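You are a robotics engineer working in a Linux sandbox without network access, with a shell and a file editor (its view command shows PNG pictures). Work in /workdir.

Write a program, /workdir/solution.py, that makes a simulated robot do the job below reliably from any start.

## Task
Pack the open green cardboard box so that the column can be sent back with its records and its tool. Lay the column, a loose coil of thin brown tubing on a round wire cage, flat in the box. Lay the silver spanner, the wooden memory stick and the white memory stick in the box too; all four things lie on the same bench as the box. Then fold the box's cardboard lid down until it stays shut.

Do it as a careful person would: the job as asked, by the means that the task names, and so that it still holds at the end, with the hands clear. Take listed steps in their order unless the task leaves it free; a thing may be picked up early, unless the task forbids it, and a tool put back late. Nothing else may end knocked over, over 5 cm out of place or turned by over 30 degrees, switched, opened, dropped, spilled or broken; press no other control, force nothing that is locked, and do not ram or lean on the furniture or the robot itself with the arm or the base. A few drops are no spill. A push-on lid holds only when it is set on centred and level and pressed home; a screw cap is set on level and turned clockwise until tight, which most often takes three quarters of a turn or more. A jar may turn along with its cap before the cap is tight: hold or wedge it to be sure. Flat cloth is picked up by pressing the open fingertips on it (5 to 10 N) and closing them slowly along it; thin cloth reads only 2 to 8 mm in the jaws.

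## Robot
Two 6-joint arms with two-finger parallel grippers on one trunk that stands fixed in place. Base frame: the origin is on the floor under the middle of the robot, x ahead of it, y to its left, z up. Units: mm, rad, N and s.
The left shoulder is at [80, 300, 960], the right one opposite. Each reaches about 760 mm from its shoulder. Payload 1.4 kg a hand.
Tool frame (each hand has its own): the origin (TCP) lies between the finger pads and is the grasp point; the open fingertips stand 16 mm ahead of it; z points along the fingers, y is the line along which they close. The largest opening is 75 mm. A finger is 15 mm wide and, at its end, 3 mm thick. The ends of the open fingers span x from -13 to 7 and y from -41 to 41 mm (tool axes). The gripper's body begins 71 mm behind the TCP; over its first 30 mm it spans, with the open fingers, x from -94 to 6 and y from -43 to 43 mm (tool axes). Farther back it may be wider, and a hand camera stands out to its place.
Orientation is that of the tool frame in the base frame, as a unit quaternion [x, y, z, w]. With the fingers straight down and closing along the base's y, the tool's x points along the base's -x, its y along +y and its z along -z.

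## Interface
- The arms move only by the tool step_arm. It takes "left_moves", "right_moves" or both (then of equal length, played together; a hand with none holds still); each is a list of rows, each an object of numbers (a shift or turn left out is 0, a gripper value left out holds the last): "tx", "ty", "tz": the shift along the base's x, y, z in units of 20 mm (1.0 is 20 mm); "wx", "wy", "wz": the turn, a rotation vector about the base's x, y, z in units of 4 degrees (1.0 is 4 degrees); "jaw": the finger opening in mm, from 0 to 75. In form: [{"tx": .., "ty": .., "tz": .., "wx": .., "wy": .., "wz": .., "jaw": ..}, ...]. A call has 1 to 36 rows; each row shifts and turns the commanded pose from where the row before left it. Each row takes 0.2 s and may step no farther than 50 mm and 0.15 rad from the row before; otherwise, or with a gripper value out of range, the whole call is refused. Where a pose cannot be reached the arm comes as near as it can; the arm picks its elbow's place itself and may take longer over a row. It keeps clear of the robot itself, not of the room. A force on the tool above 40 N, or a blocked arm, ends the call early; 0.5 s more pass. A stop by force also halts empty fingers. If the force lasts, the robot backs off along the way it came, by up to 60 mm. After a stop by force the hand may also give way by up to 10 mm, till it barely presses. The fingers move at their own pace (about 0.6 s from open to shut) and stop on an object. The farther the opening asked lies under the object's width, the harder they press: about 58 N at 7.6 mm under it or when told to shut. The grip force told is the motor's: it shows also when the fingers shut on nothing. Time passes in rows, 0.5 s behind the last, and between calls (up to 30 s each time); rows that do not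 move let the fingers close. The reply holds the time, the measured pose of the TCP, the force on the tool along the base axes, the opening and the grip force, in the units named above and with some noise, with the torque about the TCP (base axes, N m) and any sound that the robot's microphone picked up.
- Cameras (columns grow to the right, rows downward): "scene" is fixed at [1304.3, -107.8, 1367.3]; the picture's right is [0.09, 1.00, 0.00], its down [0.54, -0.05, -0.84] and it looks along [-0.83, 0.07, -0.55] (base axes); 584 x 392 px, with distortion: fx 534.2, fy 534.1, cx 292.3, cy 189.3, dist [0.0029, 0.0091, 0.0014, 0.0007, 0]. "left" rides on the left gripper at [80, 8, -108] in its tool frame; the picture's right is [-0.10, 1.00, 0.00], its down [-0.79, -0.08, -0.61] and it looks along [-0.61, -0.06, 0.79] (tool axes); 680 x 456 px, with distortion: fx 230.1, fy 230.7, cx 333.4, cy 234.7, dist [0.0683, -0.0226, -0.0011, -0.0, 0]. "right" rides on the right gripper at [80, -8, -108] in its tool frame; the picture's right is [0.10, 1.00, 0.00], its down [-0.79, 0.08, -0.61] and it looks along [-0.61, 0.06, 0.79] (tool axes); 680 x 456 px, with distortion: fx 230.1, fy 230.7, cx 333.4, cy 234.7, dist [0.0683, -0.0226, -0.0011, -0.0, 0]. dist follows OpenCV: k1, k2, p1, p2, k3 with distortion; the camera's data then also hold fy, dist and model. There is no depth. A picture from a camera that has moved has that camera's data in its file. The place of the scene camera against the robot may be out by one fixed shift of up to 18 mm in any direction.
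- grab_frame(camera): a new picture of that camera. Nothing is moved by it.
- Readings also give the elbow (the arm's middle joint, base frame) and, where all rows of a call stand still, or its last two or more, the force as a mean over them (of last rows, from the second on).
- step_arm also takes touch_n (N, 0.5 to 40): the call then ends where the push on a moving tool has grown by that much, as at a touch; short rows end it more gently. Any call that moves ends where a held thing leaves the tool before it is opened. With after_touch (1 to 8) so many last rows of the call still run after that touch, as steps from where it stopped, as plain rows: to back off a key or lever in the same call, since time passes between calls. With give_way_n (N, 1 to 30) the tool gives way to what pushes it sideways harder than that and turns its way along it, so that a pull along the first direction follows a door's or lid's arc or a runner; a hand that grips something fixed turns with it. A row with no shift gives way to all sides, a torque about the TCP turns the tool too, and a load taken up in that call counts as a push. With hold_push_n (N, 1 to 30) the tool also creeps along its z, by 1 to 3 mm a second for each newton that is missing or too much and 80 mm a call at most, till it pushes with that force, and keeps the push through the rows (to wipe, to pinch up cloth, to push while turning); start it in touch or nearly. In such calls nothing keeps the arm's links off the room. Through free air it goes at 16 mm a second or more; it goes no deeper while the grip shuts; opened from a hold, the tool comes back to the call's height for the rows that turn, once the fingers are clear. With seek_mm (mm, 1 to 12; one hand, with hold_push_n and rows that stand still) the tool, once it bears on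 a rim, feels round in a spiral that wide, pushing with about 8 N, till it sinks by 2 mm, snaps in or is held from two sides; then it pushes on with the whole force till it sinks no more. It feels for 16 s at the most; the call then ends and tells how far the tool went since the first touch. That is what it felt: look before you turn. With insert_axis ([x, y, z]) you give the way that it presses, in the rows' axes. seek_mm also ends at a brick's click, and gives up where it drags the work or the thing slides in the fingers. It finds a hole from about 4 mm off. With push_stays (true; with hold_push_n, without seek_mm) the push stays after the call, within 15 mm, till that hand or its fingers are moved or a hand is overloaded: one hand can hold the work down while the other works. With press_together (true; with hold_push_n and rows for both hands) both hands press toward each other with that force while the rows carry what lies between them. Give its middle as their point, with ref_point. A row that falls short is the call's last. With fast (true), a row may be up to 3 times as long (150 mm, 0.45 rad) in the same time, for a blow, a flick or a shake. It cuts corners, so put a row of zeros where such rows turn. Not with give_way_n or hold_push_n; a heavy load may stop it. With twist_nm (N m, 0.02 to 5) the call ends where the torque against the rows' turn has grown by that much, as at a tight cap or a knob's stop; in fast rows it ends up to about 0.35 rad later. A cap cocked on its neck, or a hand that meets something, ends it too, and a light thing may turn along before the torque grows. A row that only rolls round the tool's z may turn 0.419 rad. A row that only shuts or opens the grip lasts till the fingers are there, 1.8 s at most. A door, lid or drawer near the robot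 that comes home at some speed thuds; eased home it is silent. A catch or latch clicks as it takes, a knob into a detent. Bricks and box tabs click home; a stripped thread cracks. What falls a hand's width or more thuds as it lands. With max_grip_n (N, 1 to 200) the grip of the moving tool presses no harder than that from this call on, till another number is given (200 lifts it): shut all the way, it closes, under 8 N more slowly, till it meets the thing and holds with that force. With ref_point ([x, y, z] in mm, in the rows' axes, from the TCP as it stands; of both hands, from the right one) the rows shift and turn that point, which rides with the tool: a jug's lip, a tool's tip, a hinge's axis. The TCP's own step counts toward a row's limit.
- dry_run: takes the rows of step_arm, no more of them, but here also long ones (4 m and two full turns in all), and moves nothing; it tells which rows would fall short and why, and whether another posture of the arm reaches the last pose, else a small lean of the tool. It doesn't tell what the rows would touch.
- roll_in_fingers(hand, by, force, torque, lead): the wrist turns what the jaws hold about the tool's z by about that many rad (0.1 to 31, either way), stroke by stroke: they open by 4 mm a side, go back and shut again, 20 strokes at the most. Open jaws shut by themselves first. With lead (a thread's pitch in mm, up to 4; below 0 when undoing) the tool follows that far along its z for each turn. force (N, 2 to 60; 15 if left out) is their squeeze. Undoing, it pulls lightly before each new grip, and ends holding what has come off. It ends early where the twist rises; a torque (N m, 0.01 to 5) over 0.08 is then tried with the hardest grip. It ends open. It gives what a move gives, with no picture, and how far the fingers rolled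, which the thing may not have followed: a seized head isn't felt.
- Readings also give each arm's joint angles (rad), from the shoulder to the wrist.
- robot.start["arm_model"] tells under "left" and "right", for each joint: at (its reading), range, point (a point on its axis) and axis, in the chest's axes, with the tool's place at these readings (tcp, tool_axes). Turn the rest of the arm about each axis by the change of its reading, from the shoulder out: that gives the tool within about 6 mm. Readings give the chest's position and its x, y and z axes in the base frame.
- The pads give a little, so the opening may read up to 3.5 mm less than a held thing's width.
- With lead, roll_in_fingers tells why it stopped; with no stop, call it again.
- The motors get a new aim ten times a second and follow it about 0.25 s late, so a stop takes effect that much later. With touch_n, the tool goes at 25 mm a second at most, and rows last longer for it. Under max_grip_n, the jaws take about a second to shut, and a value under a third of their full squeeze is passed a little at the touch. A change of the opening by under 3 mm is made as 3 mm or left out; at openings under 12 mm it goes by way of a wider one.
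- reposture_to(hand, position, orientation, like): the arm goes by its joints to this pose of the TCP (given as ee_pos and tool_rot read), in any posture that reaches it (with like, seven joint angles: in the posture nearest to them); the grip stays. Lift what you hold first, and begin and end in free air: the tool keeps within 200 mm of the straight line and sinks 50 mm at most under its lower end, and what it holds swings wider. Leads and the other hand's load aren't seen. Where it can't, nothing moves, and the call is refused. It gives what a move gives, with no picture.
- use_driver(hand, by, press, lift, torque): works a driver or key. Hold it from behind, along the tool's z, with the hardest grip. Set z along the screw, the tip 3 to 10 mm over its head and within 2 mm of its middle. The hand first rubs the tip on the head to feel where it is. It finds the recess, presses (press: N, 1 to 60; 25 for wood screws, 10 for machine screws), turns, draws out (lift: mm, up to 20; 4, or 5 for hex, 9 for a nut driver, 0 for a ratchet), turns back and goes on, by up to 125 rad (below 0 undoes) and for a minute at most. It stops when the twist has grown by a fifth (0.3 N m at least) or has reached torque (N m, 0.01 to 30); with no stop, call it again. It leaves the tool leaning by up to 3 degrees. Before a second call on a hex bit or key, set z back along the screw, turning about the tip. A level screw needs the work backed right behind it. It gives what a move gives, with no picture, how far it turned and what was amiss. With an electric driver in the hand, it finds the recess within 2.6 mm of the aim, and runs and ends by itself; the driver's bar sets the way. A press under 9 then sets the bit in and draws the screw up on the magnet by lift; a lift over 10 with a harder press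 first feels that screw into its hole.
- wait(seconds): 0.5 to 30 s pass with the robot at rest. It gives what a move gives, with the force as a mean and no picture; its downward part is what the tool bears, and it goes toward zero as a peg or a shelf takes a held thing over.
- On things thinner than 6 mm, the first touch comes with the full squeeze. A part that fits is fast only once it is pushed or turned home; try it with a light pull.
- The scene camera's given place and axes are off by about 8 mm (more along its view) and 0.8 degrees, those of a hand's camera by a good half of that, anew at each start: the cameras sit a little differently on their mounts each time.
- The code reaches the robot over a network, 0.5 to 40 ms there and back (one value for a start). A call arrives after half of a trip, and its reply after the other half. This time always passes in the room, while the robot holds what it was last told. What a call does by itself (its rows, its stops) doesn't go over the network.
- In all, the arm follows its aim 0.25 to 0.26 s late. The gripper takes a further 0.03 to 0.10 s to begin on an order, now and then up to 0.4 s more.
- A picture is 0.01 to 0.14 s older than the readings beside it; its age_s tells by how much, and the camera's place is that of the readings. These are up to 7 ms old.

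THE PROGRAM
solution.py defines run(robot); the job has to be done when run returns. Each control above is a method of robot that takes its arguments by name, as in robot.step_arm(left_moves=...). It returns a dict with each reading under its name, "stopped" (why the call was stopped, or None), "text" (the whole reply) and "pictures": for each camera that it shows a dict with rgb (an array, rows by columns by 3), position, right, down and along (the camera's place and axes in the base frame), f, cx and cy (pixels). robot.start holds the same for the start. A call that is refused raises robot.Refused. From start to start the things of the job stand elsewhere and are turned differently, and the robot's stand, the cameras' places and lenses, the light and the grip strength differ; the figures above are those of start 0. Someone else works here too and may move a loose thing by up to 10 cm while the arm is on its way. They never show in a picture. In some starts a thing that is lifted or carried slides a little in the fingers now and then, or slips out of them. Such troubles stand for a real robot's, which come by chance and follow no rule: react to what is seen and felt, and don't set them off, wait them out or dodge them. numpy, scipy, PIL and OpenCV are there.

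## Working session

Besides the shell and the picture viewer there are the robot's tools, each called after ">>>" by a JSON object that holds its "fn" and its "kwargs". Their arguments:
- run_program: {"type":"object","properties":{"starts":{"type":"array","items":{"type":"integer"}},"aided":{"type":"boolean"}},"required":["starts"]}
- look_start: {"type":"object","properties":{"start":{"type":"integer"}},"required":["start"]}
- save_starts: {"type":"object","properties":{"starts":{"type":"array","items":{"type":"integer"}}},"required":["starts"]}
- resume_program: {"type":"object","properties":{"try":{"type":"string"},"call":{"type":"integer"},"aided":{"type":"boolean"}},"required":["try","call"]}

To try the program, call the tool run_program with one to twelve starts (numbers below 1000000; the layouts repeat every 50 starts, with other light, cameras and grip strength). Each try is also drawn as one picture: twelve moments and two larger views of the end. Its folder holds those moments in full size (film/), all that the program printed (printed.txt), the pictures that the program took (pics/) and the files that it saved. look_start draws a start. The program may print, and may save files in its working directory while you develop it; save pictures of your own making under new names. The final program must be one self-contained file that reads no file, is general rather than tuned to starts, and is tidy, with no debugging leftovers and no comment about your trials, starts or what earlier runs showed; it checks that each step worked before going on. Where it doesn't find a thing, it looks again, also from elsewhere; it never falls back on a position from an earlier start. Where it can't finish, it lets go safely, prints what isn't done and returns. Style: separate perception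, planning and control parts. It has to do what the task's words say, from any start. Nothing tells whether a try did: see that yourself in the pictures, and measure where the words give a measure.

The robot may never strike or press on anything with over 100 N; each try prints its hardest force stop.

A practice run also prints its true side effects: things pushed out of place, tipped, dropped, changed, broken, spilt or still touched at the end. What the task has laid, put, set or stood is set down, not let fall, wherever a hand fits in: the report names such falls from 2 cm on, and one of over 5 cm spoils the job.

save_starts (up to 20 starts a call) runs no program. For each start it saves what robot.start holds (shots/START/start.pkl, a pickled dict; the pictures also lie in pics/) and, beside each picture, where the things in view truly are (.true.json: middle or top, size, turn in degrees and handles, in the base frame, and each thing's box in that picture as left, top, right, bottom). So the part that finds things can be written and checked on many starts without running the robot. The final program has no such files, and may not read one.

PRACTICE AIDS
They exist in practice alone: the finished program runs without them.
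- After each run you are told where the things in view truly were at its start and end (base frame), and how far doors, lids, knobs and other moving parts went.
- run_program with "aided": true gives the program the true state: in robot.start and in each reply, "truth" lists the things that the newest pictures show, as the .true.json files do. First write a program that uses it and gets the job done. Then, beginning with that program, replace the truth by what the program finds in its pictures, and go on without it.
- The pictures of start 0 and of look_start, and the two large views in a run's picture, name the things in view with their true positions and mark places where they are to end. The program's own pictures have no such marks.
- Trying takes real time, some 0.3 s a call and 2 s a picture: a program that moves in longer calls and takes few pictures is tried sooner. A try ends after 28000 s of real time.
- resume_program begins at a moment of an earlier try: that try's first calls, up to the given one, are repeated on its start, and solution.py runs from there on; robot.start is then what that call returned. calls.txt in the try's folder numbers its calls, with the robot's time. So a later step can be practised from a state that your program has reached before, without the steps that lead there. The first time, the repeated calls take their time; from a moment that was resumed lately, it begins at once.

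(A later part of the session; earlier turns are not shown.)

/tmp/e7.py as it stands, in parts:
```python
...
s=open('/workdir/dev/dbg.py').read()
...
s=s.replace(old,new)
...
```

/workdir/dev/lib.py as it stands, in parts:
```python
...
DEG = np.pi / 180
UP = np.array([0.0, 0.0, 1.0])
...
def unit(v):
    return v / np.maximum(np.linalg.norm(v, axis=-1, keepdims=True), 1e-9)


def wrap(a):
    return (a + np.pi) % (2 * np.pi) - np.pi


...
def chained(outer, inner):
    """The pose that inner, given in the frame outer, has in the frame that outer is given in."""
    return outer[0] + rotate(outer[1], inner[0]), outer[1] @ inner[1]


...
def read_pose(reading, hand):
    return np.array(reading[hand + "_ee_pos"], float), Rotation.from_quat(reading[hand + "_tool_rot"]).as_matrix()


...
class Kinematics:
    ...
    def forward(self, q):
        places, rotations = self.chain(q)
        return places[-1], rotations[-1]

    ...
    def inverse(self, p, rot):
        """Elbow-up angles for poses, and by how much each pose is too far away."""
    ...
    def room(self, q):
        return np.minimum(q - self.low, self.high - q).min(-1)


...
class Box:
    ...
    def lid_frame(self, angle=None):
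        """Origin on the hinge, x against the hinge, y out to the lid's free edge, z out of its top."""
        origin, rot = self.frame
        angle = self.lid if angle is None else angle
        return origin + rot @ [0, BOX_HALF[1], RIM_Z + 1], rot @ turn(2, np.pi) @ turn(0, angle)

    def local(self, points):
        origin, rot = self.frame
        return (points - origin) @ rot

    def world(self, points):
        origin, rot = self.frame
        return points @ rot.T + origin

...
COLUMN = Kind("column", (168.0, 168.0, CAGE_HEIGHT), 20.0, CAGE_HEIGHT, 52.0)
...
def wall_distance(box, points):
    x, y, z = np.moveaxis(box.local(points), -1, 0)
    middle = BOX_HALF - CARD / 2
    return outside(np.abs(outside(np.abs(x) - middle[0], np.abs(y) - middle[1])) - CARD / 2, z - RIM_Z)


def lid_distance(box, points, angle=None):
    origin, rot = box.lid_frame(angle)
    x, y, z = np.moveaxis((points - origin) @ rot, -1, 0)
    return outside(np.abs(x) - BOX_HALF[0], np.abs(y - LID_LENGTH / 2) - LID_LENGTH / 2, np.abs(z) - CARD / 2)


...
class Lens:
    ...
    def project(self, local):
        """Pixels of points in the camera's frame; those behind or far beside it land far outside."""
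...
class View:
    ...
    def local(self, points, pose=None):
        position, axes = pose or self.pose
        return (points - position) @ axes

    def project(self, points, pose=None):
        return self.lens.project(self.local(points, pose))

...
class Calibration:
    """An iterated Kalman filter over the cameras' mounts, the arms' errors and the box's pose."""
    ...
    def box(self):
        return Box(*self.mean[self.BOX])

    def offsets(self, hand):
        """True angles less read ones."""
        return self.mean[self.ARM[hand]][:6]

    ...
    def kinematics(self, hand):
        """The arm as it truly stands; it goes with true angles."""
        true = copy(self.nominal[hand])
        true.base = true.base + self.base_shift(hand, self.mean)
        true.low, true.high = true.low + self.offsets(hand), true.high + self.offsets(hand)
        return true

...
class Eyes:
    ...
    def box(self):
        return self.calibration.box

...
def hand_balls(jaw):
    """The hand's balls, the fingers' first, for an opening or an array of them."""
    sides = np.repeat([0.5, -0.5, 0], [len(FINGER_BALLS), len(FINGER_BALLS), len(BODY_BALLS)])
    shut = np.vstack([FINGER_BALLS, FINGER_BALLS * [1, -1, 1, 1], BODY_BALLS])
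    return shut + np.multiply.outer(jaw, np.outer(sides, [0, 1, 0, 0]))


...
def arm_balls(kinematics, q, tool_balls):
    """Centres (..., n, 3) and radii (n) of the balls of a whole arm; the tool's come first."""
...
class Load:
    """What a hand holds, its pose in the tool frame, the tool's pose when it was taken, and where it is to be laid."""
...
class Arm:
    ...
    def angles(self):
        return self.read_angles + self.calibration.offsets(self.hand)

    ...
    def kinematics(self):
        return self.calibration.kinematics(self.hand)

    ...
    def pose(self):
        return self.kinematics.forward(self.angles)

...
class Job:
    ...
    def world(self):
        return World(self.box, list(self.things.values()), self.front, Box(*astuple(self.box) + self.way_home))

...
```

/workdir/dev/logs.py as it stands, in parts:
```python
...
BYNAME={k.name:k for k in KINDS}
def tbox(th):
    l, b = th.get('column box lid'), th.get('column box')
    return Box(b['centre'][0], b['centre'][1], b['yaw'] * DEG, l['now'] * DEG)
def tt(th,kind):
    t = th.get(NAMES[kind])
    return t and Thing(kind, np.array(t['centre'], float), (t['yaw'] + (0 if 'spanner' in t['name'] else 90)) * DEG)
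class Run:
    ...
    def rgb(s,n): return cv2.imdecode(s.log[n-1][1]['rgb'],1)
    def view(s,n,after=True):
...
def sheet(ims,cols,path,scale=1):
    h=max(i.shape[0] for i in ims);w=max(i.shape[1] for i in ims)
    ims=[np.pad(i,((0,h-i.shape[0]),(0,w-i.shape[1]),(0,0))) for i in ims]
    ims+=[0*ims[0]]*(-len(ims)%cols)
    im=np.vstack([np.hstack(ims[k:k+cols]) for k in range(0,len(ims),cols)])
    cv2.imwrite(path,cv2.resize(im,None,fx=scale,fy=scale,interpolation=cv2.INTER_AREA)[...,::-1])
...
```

View /workdir/view/s1.png

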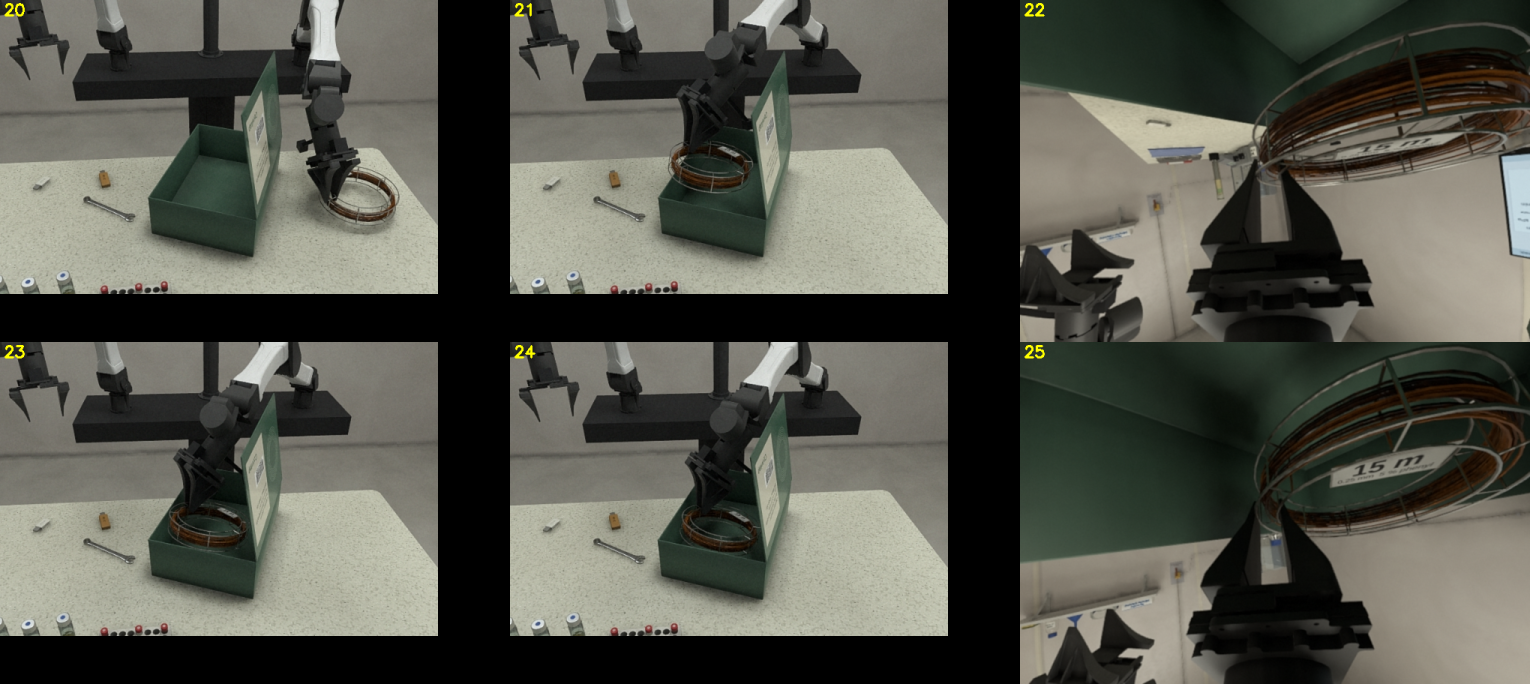

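View /workdir/view/s.png

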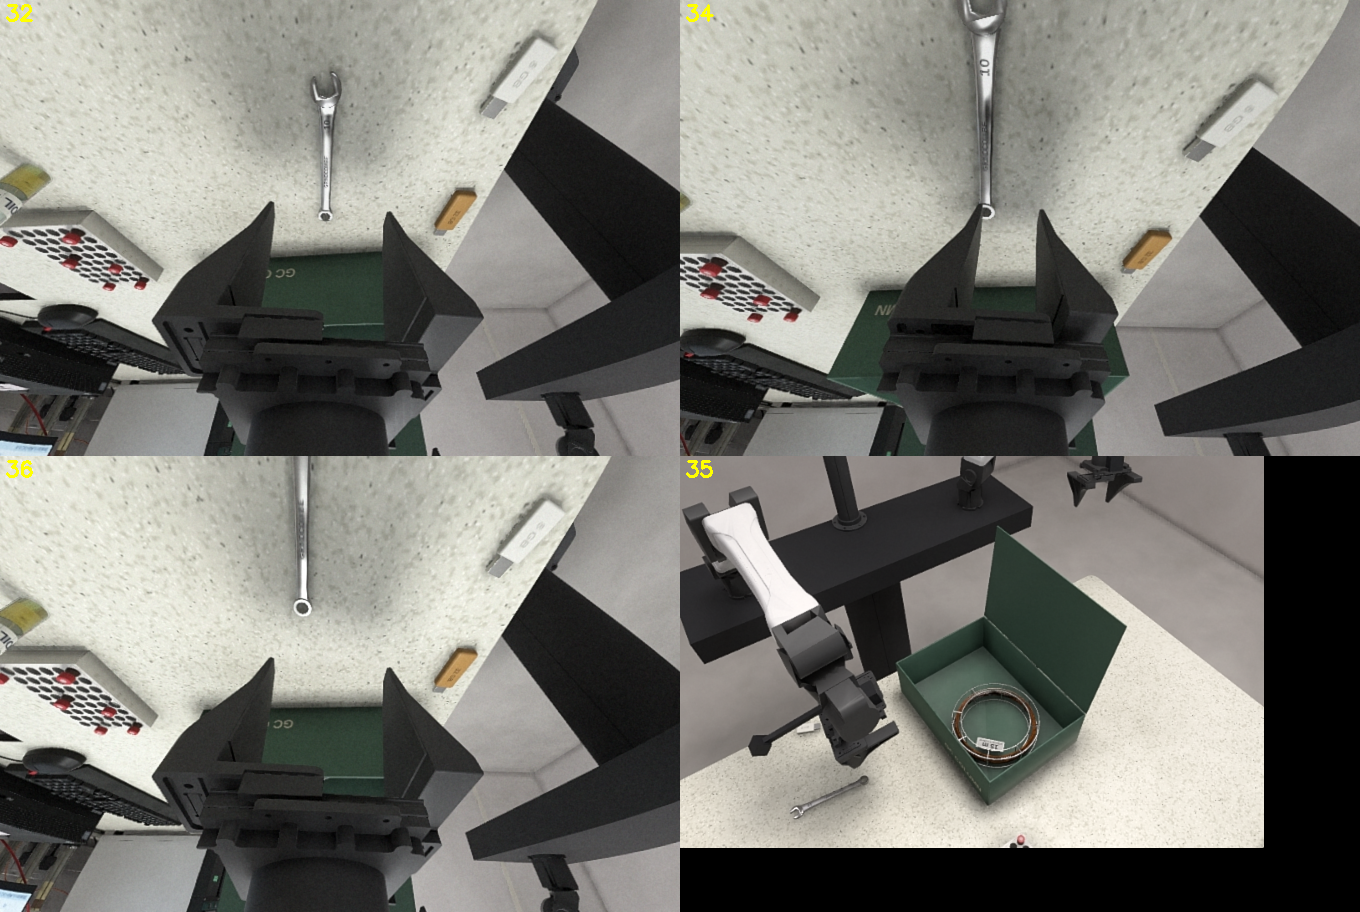

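```bash
cd /workdir; cat > /tmp/a.py <<'EOF'
import sys; sys.path.insert(0,'/workdir/dev')
from logs import *
np.set_printoptions(precision=1,suppress=True,linewidth=200)
r=Run('018_start0');ims=[]
for n in (21,23,24):
    v=r.view(n);E=r.E;tb=tbox(r.th);b=E.box
    reading=r.log[n-1][2]
    kin=E.calibration.kinematics('left');q=v.angles['left']+E.calibration.offsets('left')
    k,hold=r.log[n-1][6]['left'];L=Load(COLUMN,hold,None,None,None).balls
    c,rad=arm_balls(kin,q,hand_balls(v.jaws['left']));p,R=kin.forward(q);cl=L[:,:3]@R.T+p
    gl=lid_distance(b,c)-rad;gw=wall_distance(b,c)-rad
    print(n,np.array(astuple(b))/[1,1,DEG,DEG],np.array(astuple(tb))/[1,1,DEG,DEG],'q',q/DEG,'room',round(float(kin.room(q)),2),'lid',gl.min().round(),gl.argmin(),len(rad),'wall',gw.min().round(),gw.argmin(),'load',(wall_distance(b,cl)-10).min().round(),(lid_distance(b,cl)-10).min().round(),tt(r.th,COLUMN).centre,chained((p,R),hold)[0], reading['left_joint angles'])
    S=3;im=cv2.resize(r.rgb(n),None,fx=S,fy=S,interpolation=cv2.INTER_CUBIC)
    im=(255*(im/255.)**.6).astype(np.uint8);raw=im.copy()
    c=np.vstack([c,cl]);rad=np.r_[rad,L[:,3]]
    for p,l,R in list(zip(v.project(c),v.local(c),rad))[56:]:
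        cv2.circle(im,tuple(((p+.5)*S).astype(int).tolist()),int(S*R*v.lens.focal[0]/l[2]),(255,0,0),1)
    o,R=E.box.lid_frame();P=np.array([[-150,0,0],[150,0,0],[150,215,0],[-150,215,0]])@R.T+o
    cv2.polylines(im,[((v.project(P)+.5)*S).astype(np.int32)],True,(255,255,0),1)
    if n==23: ims+=[raw[0:1050,550:1350],im[0:1050,550:1350]]
sheet(ims,2,'/workdir/view/s.png',.9)
print(kin.low/DEG,kin.high/DEG)
EOF
OMP_NUM_THREADS=1 python /tmp/a.py
```

```text
21 [599.7 -27.5 -21.7  80.6] [600.  -25.  -22.   79.9] q [-34.4  61.2  31.9  33.6  17.1  15.7] room 0.35 lid 29.0 76 81 wall 39.0 18 load 38.0 33.0 [652. -75. 887.] [652.8 -70.4 900.7] [0.599, 1.07, 0.0, 0.791, 0.349, 1.264, -0.267]
23 [599.7 -27.6 -21.7  80.6] [600.  -25.  -22.   79.8] q [-32.9  65.7  30.4  37.9  19.   22.4] room 0.32 lid 18.0 76 81 wall 26.0 19 load 4.0 24.0 [655. -58. 843.] [654.4 -53.7 852.8] [0.572, 1.15, 0.0, 0.761, 0.426, 1.232, -0.384]
24 [600.1 -27.8 -21.7  80.5] [602.  -26.  -22.   79.6] q [-32.9  65.8  31.3  39.   19.   23.3] room 0.34 lid 19.0 76 81 wall 24.0 61 load 9.0 25.0 [649. -54. 827.] [648.5 -50.5 841.8] [0.572, 1.148, 0.0, 0.784, 0.44, 1.232, -0.398]
[-173.1  -88.1   11.8  -74.2  -88.4 -117.4] [147.9 117.9 161.6 101.8  87.6 118.6]
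```

View /workdir/view/s.png

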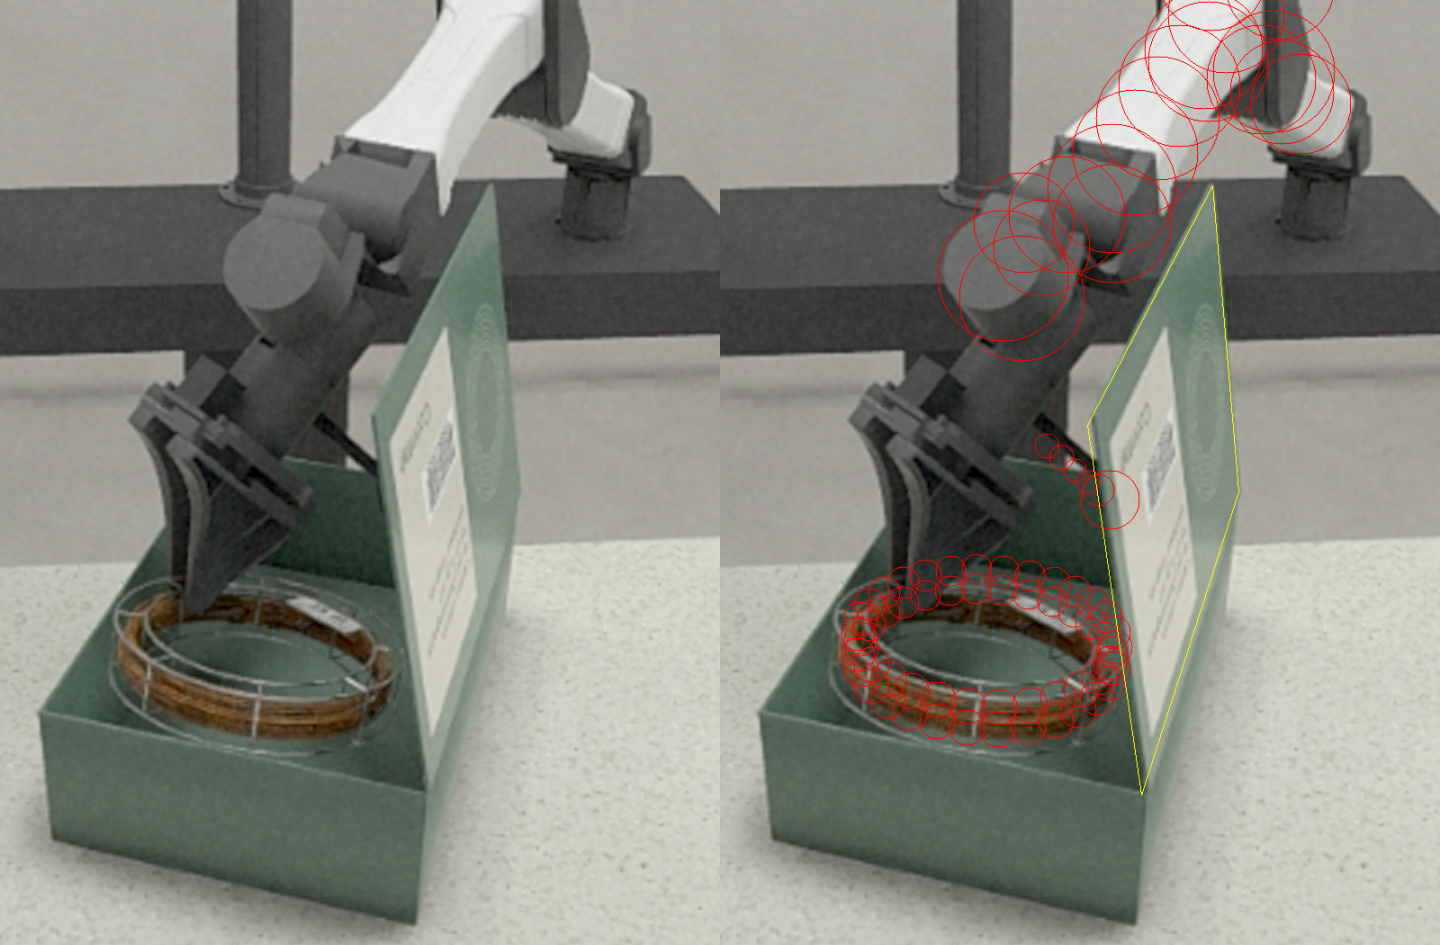

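```bash
cd /workdir; cat > dev/holds.py <<'EOF'
from logs import *
import os
np.set_printoptions(precision=0,suppress=True,linewidth=200)
for d in sorted(sum([glob.glob(f'/workdir/runs/{p}_start*') for p in sys.argv[1:]],[])):
    name=os.path.basename(d);r=Run(name);C=Calibration(r.start);out={}
    for n,(cam,pic,reading,th,mean,cov,loads,things) in enumerate(r.log,1):
        if not loads or cam=='scene': continue
        C.mean=r.log[min(n,len(r.log)-1)][4]
        for h,(k,hold) in loads.items():
            kind=BYNAME[k];q=C.nominal[h].inverse(*read_pose(reading,h))[0]+C.offsets(h);pose=C.kinematics(h).forward(q)
            t=tt(th,kind);c,R=chained(pose,hold);e=C.box.world(tbox(th).local(t.centre))-c
            f=unit((c-pose[0])*[1,1,0]) if kind is COLUMN else R[:,0]
            out.setdefault(k,[]).append(f"[{e@f:3.0f}{e@np.cross(UP,f):4.0f}{e[2]:4.0f}]"+(f" j{reading[h+'_gripper_width']:.1f}" if kind is COLUMN else f" y{wrap(2*(t.yaw-np.arctan2(R[1,0],R[0,0])))/2/DEG:.0f}"))
    print(f'{name:12s}',' | '.join(k[:3]+' '+' '.join(v[:2]) for k,v in out.items()))
EOF
cd dev; OMP_NUM_THREADS=1 python holds.py 014 017 018
```

```text
014_start1   col [ -0   3  -1] j18.6 | spa [  4   2  -2] y-1 | woo [  3  -1  -1] y1 | whi [  2  -0  -1] y0
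014_start10  col [  0   7   3] j18.7 | spa [  6   1  -2] y1 | woo [  3  -0   1] y0 | whi [ -6  -1  -1] y-1
014_start11  col [ -1  -3   3] j19.3 | spa [  4   1   0] y0 | woo [  3   1  -0] y-1 | whi [  1   0   2] y-0
014_start12  col [ -1  -4 -11] j20.3 | spa [  1  -4  -5] y2 | woo [  2   2  -2] y0 | whi [ -1  -1  -0] y-1
014_start16  col [ -1  -6   3] j19.7 | spa [ -1   0  -1] y1 | woo [  1   0  -1] y0 | whi [  3  -1  -0] y1
014_start2   col [ -1   2   0] j19.6 | spa [  3  -2  -2] y1 | woo [ -3   3  -1] y0 | whi [ -2  -1  -0] y-1
014_start30  col [  1  -4   2] j20.2 | spa [  3  -1  -0] y1 | woo [ -0   1  -0] y-1 | whi [ -2  -1   2] y3
014_start33  col [ -3  -1   3] j19.1 | spa [ -1   0  -1] y1 | woo [  2  -1  -1] y-0 | whi [  1  -1  -2] y-0
014_start5   col [ -3  -0  -0] j20.2 | spa [  1   1  -1] y1 | woo [  6  -1  -1] y-2 | whi [ -0  -0   0] y5
014_start7   col [  0   2   0] j20.5 | spa [ -1  -1  -2] y3 | woo [-21  -0  -1] y0 [-22  -2  -1] y0 | whi [  1  -1  -1] y1
014_start8   col [ -1  -2  -0] j20.5 | spa [  7  -1  -2] y-1 | woo [ -5  -2  -0] y0 | whi [ -3   1   0] y3
014_start9   col [ -3   1  -0] j20.6 | spa [  1   2  -1] y1 | woo [ -2   2  -2] y0 | whi [ -3  -2   0] y1
017_start14  col [  0  12   2] j20.5 [ -2  10   4] j20.5 | spa [ -2  -0  -2] y1 | woo [ -1   0  -1] y0 | whi [  3   1  -0] y-0
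017_start15  col [ -2 -10  -4] j22.0 | spa [  1   1  -0] y0 | woo [ 14   0  -3] y-4 | whi [  1   1   1] y-5
018_start0   col [ -4  -5 -13] j18.3 [ -4  -3 -16] j18.3 | spa [  5   0  -0] y0 | woo [  1   3  -1] y0 | whi [  3   1  -3] y3
018_start25  col [ -1  -1   3] j19.5 | spa [ -5   2  -2] y1 | woo [  1   1  -1] y-1 | whi [  1   2  -1] y1
018_start26  col [  2  -4  -0] j20.2 | spa [  3  -1  -1] y1 [  1   2  -2] y-0 | woo [  4   1  -2] y-1 | whi [ -0   1   0] y3
018_start27  col [ -0  -5   5] j19.8 | spa [  0   2  -1] y0 [ -4  -1  -3] y-2 | woo [ -1  -0  -0] y0 | whi [  0   2   0] y-1
018_start29  col [ -5   1  -4] j19.5 | spa [ -2   2  -3] y1 | woo [  5   0  -1] y1 | whi [ -1   1  -2] y2
018_start3   col [ -3  -4   4] j18.9 | spa [ -4   1  -0] y0 [ -5   2  -2] y-1 | woo [  0   0   0] y-0 | whi [ -3   0   1] y-1
018_start35  col [ -1  -2   3] j20.4 | spa [ -3  -2  -1] y1 [ -1  -1  -2] y2 | woo [  5  -1  -0] y0 | whi [-13   1  -3] y-0
018_start39  col [ -3   3  -0] j21.3 | spa [  1   1  -1] y1 | woo [  2  -1  -1] y-1 [ -5   2  -1] y1 | whi [  1   1  -0] y-0
```

```bash
cd /workdir; for s in 27 3 26 39 35; do echo ---$s; grep -v "   fit\|travel\|settle\|spot wooden\|spot white" runs/018_start$s/trace.txt | cut -c1-150 | sed -n '/TEST DROP/,/pack w[oh].*\|shut_lid/p' | head -34; done
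```

```text
---27
[  126 c84 p34] TEST DROP spanner
[  127 c85 p34] HEARD thud
[  127 c85 p34]    open right p [518.6 -11.7 898.6] miss [2.6 3.  1.6] F [-6.8, -5.5, -2.0] jaw 22.1
[  128 c86 p34]    grip right p [519.5 -11.2 898.5] miss [3.5 3.5 1.6] F [-2.2, -2.4, 0.3] jaw 0.0
[  133 c90 p34] SETBACK the spanner has slipped out
[  133 c90 p34] recover
[  134 c91 p34]    open right p [500.2 -28.4 809.8] miss [-0.2 -0.5 -1.7] F [-5.7, -3.8, 1.3] jaw 24.1
[  144 c97 p34] pack spanner
[  144 c100 p37]    spot spanner ['s', 'l', 'r'] 0.00 None 
[  151 c103 p39]    spot spanner ['r'] 0.95 [554.9 -22.9] err [-2.3  2.5] yaw 0
[  153 c106 p41]    spot spanner ['r'] 0.69 [560.3 -23. ] err [3.  2.7] yaw -0
[  153 c106 p41]    plan_stage right None 23
[  153 c106 p41] swing_lid 1.710422666954443
[  153 c106 p41]    plan_swing 4 [0.43, 0.61, 16.41, -2.81, -0.21, -0.09, 22.2, 0.61, 22.11, -3.01, -0.38, -0.02, 29.21]
[  153 c106 p41]    plan_swing 3 [-0.07, -0.99, 17.74, -0.09, 0.35, 0.43, 31.04, -1.0, 15.67, -0.19, 0.23, 0.05, 21.98]
[  202 c121 p43]    BIGMISS right p [ 655.9 -112.1  920.1] miss [ 1.9 -0.2 11.7] F [-10.3, 0.6, 1.2] jaw 22.4
[  203 c123 p44] pick right spanner None
[  203 c123 p44]    plan_transfer 23+2 grasp [54.1 15.3 -3.3] -0.77 lay [ 67.9 -18.6] [21.7  2.   0.2]
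[  207 c124 p44]    BIGMISS right p [ 588.6  -63.6 1071.9] miss [  1.8   3.  -12.5] F [3.1, 0.3, 0.6] jaw 22.4
[  210 c127 p46]    spot spanner ['r'] 0.87 [551.2 -25.6] err [-7.2 -0.2] yaw -178
[  210 c127 p46]    plan_transfer 20+2 grasp [55.5 12.9 -3.3] 0.68 lay [ 69.1 -21. ] [-158.3   -0.8    0.4]
[  215 c131 p48]    is_there [ 0. -0. -0.]
[  221 c137 p48]    touch_down right p [530.9 -36.7 771.4] miss [-0.9 -0.4  6.9] F [6.0, 5.4, 5.7] jaw 36.6
[  223 c138 p48]    grip right p [533.6 -34.4 771.1] miss [1.7 1.8 7. ] F [-6.5, -2.0, 4.8] jaw 10.6
[  225 c140 p48] lay right
[  225 c141 p49]    plan_lay [ 69.1 -21. ] [-158.3   -0.8    0.4]
[  238 c156 p51]    touch_down right p [501.6 -19.8 773.9] miss [ 0.  -0.9  5.1] F [2.0, 1.5, -1.1] jaw 10.2
[  239 c157 p51]    open right p [501.4 -19.6 773.6] miss [-0.2 -0.7  4.8] F [-3.9, -2.2, 0.7] jaw 24.4
[  246 c162 p51]    BIGMISS right p [537.4  11.7 890.7] miss [ 1.5  1.8 12.8] F [-7.1, -6.6, -1.6] jaw 74.9
[  246 c164 p53]    spot spanner ['r'] 0.89 [525.5  -8.6] err [-1.5  0.8] yaw 1
[  246 c164 p53] pack wooden memory stick
---3
[  137 c90 p36] TEST DROP spanner
[  138 c91 p36]    open right p [458.5 -32.2 847.2] miss [2.6 1.2 0.3] F [0.2, 1.1, 1.8] jaw 21.9
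[  139 c92 p36]    grip right p [457.8 -32.5 844.7] miss [ 1.9  0.9 -2.1] F [-3.1, -2.3, -1.2] jaw 0.0
[  142 c94 p36] SETBACK the spanner has slipped out
[  142 c94 p36] recover
[  143 c95 p36]    open right p [435.  -37.  811.9] miss [-1.6 -2.1 -2.5] F [0.9, 0.2, 1.1] jaw 24.0
[  155 c100 p36] pack spanner
[  155 c103 p39]    spot spanner ['s', 'l', 'r'] 0.00 None 
[  162 c106 p41]    spot spanner ['r'] 0.85 [470.3 -24.6] err [-2.3  4.8] yaw -1
[  164 c109 p43]    spot spanner ['r'] 0.85 [471. -26.] err [-1.7  3.6] yaw -1
[  164 c109 p43]    plan_stage left None 27
[  164 c109 p43] pick left spanner None
[  164 c109 p43]    plan_transfer 23+5 grasp [-13.6  27.9   3.3] -1.00 lay [ 74.8 -13. ] [-30.4   4.3  -2.2]
[  180 c113 p45]    spot spanner ['l'] 0.54 [469.1 -28.8] err [-3.7  1.6] yaw -180
[  180 c113 p45]    plan_transfer 18+3 grasp [-7.5 22.4  2.5] 1.00 lay [ 67.1 -17.2] [151.5  -2.6  -0.7]
[  186 c117 p47]    is_there None
[  189 c121 p49]    spot spanner ['l'] 0.70 [476.2 -28.5] err [3.3 1.9] yaw 0
[  189 c121 p49]    plan_transfer 28+4 grasp [-6.5 25.7  4. ] -1.00 lay [ 73.1 -13. ] [-31.2   4.   -0.5]
[  195 c125 p51]    is_there None
[  200 c130 p51]    touch_down left p [442.7 -24.  771.9] miss [ 0.4 -0.9  7.4] F [-0.5, -0.2, 4.0] jaw 29.7
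[  201 c131 p51]    grip left p [444.9 -27.9 771.7] miss [ 2.6 -4.8  7.4] F [-1.7, 0.8, 2.7] jaw 10.3
[  204 c133 p51] lay left
[  204 c134 p52]    plan_lay [ 73.1 -13. ] [-31.2   4.   -0.5]
[  215 c147 p54]    touch_down left p [431.6 -27.1 778.5] miss [-0.4  0.5  3.6] F [1.6, -2.2, 0.9] jaw 10.3
[  216 c148 p54]    open left p [431.9 -26.8 778.6] miss [-0.1  0.8  3.7] F [1.8, -1.9, -0.7] jaw 24.3
[  218 c150 p54]    BIGMISS left p [434.5 -29.9 817.3] miss [ 5.  -3.8 10.3] F [-0.3, 1.2, -1.9] jaw 24.3
[  223 c154 p56]    spot spanner ['l'] 0.55 [450.2 -36.5] err [-5.4  4.3] yaw 179
[  223 c154 p56] pack wooden memory stick
---26
[  168 c120 p47] TEST DROP spanner
[  169 c121 p47]    open right p [ 590.  -214.   908.5] miss [ 3.3 -1.9  5.6] F [7.0, 0.6, 0.0] jaw 22.3
[  170 c122 p47]    grip right p [ 589.5 -212.4  908.9] miss [ 2.8 -0.3  6.1] F [1.7, -0.8, -0.2] jaw 0.0
[  176 c126 p47] SETBACK the spanner has slipped out
[  176 c126 p47] recover
[  177 c127 p47]    open right p [ 518.4 -152.   808.9] miss [-0.9 -1.  -1.7] F [0.0, -0.1, -1.0] jaw 24.1
[  185 c132 p47] pack spanner
[  185 c135 p50]    spot spanner ['s', 'l', 'r'] 0.49 [ 614.3 -200.6] err [1.1 2.3] yaw -176
[  192 c138 p52]    spot spanner ['r'] 0.65 [ 613.6 -200.5] err [-0.7  2.1] yaw -176
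[  192 c138 p52]    plan_stage right None 18
[  192 c138 p52]    plan_legs 0 [('left', array([ -63.3, -106. ,  838. ]))]
[  192 c138 p52] slide_leg left [431.5 -19.5 -28.6  79.5]
[  217 c146 p54]    grip left p [ 365.1 -143.9  839.8] miss [ 0.5 -1.8  1.9] F [3.3, -4.1, 3.2] jaw 2.9
[  224 c153 p54]    open left p [324.5 -79.5 838.9] miss [-0.6  2.7  0.8] F [-0.6, 0.5, 0.0] jaw 55.4
[  224 c154 p55] pick right spanner None
[  224 c154 p55]    plan_transfer 6+5 grasp [73.6 25.  -1.5] -0.55 lay [ 71.7 -20.8] [60.5  3.5  0.1]
[  239 c159 p57]    spot spanner ['r'] 0.74 [ 612.3 -203.7] err [-1.1  0. ] yaw -3
[  239 c159 p57]    plan_transfer 5+4 grasp [68.4 20.9 -1.5] 0.46 lay [ 74.9 -20.3] [-108.3   -4.2    0.4]
[  242 c162 p59]    is_there [ 1.1  1.5 -0. ]
[  247 c167 p59]    touch_down right p [ 610.  -219.7  767.8] miss [0.2 0.9 6.6] F [-1.1, -0.3, 4.7] jaw 40.3
[  248 c168 p59]    grip right p [ 606.9 -219.5  767.2] miss [-2.9  1.1  5.9] F [-14.5, -0.5, 1.9] jaw 10.8
[  251 c170 p59] lay right
[  251 c171 p60]    plan_lay [ 74.9 -20.3] [-108.3   -4.2    0.4]
[  263 c182 p62]    touch_down right p [482.7 -89.2 776.3] miss [1.8 0.5 2.7] F [-0.5, -1.2, 2.0] jaw 10.4
[  264 c183 p62]    open right p [483.3 -88.6 775.3] miss [2.4 1.1 1.7] F [0.7, -0.2, 1.9] jaw 24.5
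[  271 c190 p64]    spot spanner ['r'] 0.71 [489.  -80.5] err [-3.9 -5.3] yaw 0
[  271 c190 p64] pack wooden memory stick
---39
[  166 c117 p46] TEST DROP wooden memory stick
[  167 c118 p46]    open right p [541.4 -68.9 839.1] miss [-1.3  1.3  0.3] F [-2.8, -2.7, -1.2] jaw 32.2
[  169 c119 p46]    grip right p [541.1 -69.1 836.5] miss [-1.6  1.1 -2.3] F [0.5, 0.3, 0.6] jaw 1.0
[  170 c120 p46] SETBACK the wooden memory stick has slipped out
[  170 c120 p46] recover
[  171 c121 p46]    open right p [529.3 -56.8 809.9] miss [ 0.8 -1.2 -0. ] F [-5.6, -3.6, 0.7] jaw 34.9
[  172 c122 p46]    BIGMISS right p [527.1 -57.4 810.6] miss [ -0.7  -1.4 -10.6] F [1.9, 1.2, -0.4] jaw 34.9
[  179 c125 p46] pack wooden memory stick
---35
[  192 c122 p48] TEST DROP spanner
[  193 c123 p48]    open right p [511.9 -26.6 833. ] miss [-4.2 -1.5 -7.7] F [0.2, -0.8, 1.2] jaw 23.3
[  194 c124 p48]    grip right p [510.4 -27.3 828.7] miss [ -5.8  -2.2 -12. ] F [-2.8, -1.6, 0.3] jaw 0.7
[  196 c126 p48] SETBACK the spanner has slipped out
[  196 c126 p48] recover
[  197 c127 p48]    open right p [491.1 -39.6 808.6] miss [-1.3  0.7 -1.8] F [-3.9, -1.7, 0.0] jaw 23.7
[  206 c131 p48]    BIGMISS right p [ 343.3 -452.7  979.7] miss [ 3.4 -2.8  9.3] F [6.2, -1.9, 2.2] jaw 74.4
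[  206 c131 p48] pack spanner
[  206 c134 p51]    spot spanner ['s', 'l', 'r'] 0.75 [506.9  -6.1] err [-3.3 -0.1] yaw 1
[  213 c137 p53]    spot spanner ['r'] 0.62 [511.1  -5.3] err [0.7 0.5] yaw 3
[  213 c137 p53]    plan_stage left None 66
[  213 c137 p53]    plan_legs 0 [('left', array([-148.5,  -46.9,  838. ]))]
[  213 c137 p53] slide_leg left [547.4   0.5 -17.7  96.2]
[  260 c144 p55]    grip left p [419.2 -50.6 832.2] miss [-1.5  1.4 -6. ] F [1.5, -0.3, 0.3] jaw 2.9
[  268 c152 p55]    open left p [395.2  -5.  843.4] miss [ 3.6 -6.1  6. ] F [0.1, -0.2, -1.6] jaw 55.6
[  268 c153 p56] pick left spanner None
[  268 c153 p56]    plan_transfer 54+6 grasp [-101.3   24.7    5.5] -1.00 lay [-67.   -0.2] [59.   5.6 -1.1]
[  271 c154 p56]    BIGMISS left p [406.7 -28.3 887.6] miss [ 5.7 -8.  10.3] F [-1.2, 1.1, -2.8] jaw 55.6
[  273 c157 p58]    spot spanner ['l'] 0.91 [489.6  10.2] err [1.5 1.2] yaw 1
[  273 c157 p58]    plan_transfer 59+4 grasp [-105.5   23.8    7.2] -1.00 lay [-69.2 -12.5] [58.4  3.5 -1.3]
[  294 c173 p58]    BIGMISS left p [507.6  46.7 830. ] miss [ 9.5 -2.5 14.7] F [-4.3, 1.9, 4.5] jaw 29.8
[  295 c174 p58]    BIGMISS left p [508.2  47.4 828.4] miss [ 9.5  0.4 18.6] F [-7.1, 3.1, 9.9] jaw 29.6
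[  295 c176 p60]    is_there None
[  297 c177 p60] SETBACK the left arm is held up
[  297 c177 p60] recover
[  299 c178 p60]    BIGMISS left p [508.1  44.9 827.2] miss [11.5 -4.8  5. ] F [-2.2, 0.9, 3.8] jaw 29.6
[  303 c180 p60]    BIGMISS left p [438.5  99.3 913.6] miss [-10.8   2.   -8.3] F [8.2, -2.8, 0.9] jaw 29.9
[  307 c181 p60] pack spanner
[  307 c184 p63]    spot spanner ['s', 'l', 'r'] 0.69 [497.2  13.1] err [ 35.7 -12.1] yaw 0
[  317 c188 p65]    spot spanner ['l'] 0.75 [498.1   2.8] err [-3.1 -7.8] yaw 0
[  317 c188 p65]    plan_stage right None 49
[  317 c188 p65] pick right spanner None
[  317 c188 p65]    plan_transfer 42+7 grasp [50.3 34.7 -4.2] 1.00 lay [-68.   -7.7] [-125.9   -5.     0.6]
[  333 c193 p67]    spot spanner ['r'] 0.86 [499.5   9.4] err [-2.2 -1.1] yaw -1
```

```bash
cd /workdir; grep -v "   fit\|settle\|spot white" runs/018_start39/trace.txt | cut -c1-150 | sed -n '/c125 p46/,/pack white/p' | head -30; for s in 27 3; do echo $s;  grep  "travel\|lay \|grip" runs/018_start$s/trace.txt | cut -c1-150 | grep -A3 "c138 \|c131 p51"; done
```

```text
[  179 c125 p46]    travel right p [ 343.5 -451.5  974.7] miss [ 3.5 -1.5  4.5] F [7.2, -1.6, 1.8] jaw 74.9 clear 104 5s
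[  179 c125 p46] pack wooden memory stick
[  179 c128 p49]    spot wooden memory stick ['s', 'l', 'r'] 0.98 [546.9 -65.6] err [-1.3 -0.5] yaw 1
[  185 c129 p49]    travel right p [548.6 -60.6 899.8] miss [-2.5  0.6 -3.9] F [-3.3, -2.2, 1.0] jaw 74.9 clear 49 6s
[  185 c131 p51]    spot wooden memory stick ['r'] 1.00 [552.8 -61.8] err [4.5 2.9] yaw -0
[  185 c131 p51]    plan_stage right None 3
[  185 c131 p51] pick right wooden memory stick None
[  185 c131 p51]    plan_transfer 1+1 grasp [38.6 16.7 -3. ] 0.04 lay [29.7 -0.9] [26.9 -0.  -0.5]
[  190 c132 p51]    travel right p [556.7 -55.5 879.5] miss [-0.2  0.8  2.3] F [2.7, 0.5, 1.4] jaw 74.9 clear 49 5s
[  190 c134 p53]    spot wooden memory stick ['r'] 1.00 [551.8 -62.2] err [3.4 2.5] yaw 1
[  190 c134 p53]    plan_transfer 1+1 grasp [38.6 16.3 -2.9] 0.03 lay [29.7 -0.7] [29.6 -0.   0.1]
[  194 c135 p53]    travel right p [542.  -68.  805.1] miss [-2.  -1.1 -5.3] F [5.8, 3.5, 0.3] jaw 33.8 clear 31 4s
[  194 c137 p55]    is_there [ 0.  0. -0.]
[  199 c143 p55]    touch_down right p [545.9 -66.1 771.9] miss [-0.8 -0.6  7.3] F [4.1, 2.0, 2.9] jaw 33.8
[  201 c144 p55]    grip right p [546.  -64.4 771.4] miss [-0.8  1.1  6.8] F [0.4, 0.6, 3.5] jaw 20.3
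[  203 c146 p55] lay right
[  203 c147 p56]    plan_lay [29.7 -0.7] [29.6 -0.   0.1]
[  204 c148 p56]    travel right p [545.6 -65.  814.6] miss [1.8 0.5 2.7] F [11.8, 6.3, -0.2] jaw 20.3 clear 27 1s
[  206 c151 p58]    travel right p [527.9 -55.7 810.6] miss [ 0.6 -1.5  0. ] F [14.1, 6.5, -0.8] jaw 20.3 clear 16 1s
[  212 c159 p58]    touch_down right p [528.9 -51.9 773.3] miss [-1.   0.8  5.7] F [3.7, 1.3, 0.6] jaw 20.3
[  213 c160 p58]    open right p [529.7 -52.6 771.2] miss [-0.2  0.2  3.5] F [-0.5, 0.6, -0.6] jaw 35.4
[  219 c164 p58]    travel right p [544.7 -43.9 882.2] miss [ 1.  -1.   3.2] F [7.8, 2.9, 0.5] jaw 75.0 clear 51 2s
[  219 c166 p60]    spot wooden memory stick ['r'] 1.00 [534.4 -50.6] err [2.8 1.5] yaw -1
[  219 c166 p60] pack white memory stick
27
[  223 c138 p48]    grip right p [533.6 -34.4 771.1] miss [1.7 1.8 7. ] F [-6.5, -2.0, 4.8] jaw 10.6
[  225 c140 p48] lay right
[  225 c141 p49]    plan_lay [ 69.1 -21. ] [-158.3   -0.8    0.4]
[  226 c142 p49]    travel right p [529.4 -35.6 811.9] miss [0.7 0.1 0.3] F [-3.3, -2.4, -2.2] jaw 10.2 clear 9 1s
3
[  201 c131 p51]    grip left p [444.9 -27.9 771.7] miss [ 2.6 -4.8  7.4] F [-1.7, 0.8, 2.7] jaw 10.3
[  204 c133 p51] lay left
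[  204 c134 p52]    plan_lay [ 73.1 -13. ] [-31.2   4.   -0.5]
[  205 c135 p52]    travel left p [440.9 -26.9 816.1] miss [ 2.8 -2.2  4.2] F [4.5, -4.6, 0.0] jaw 10.3 clear 19 1s
```

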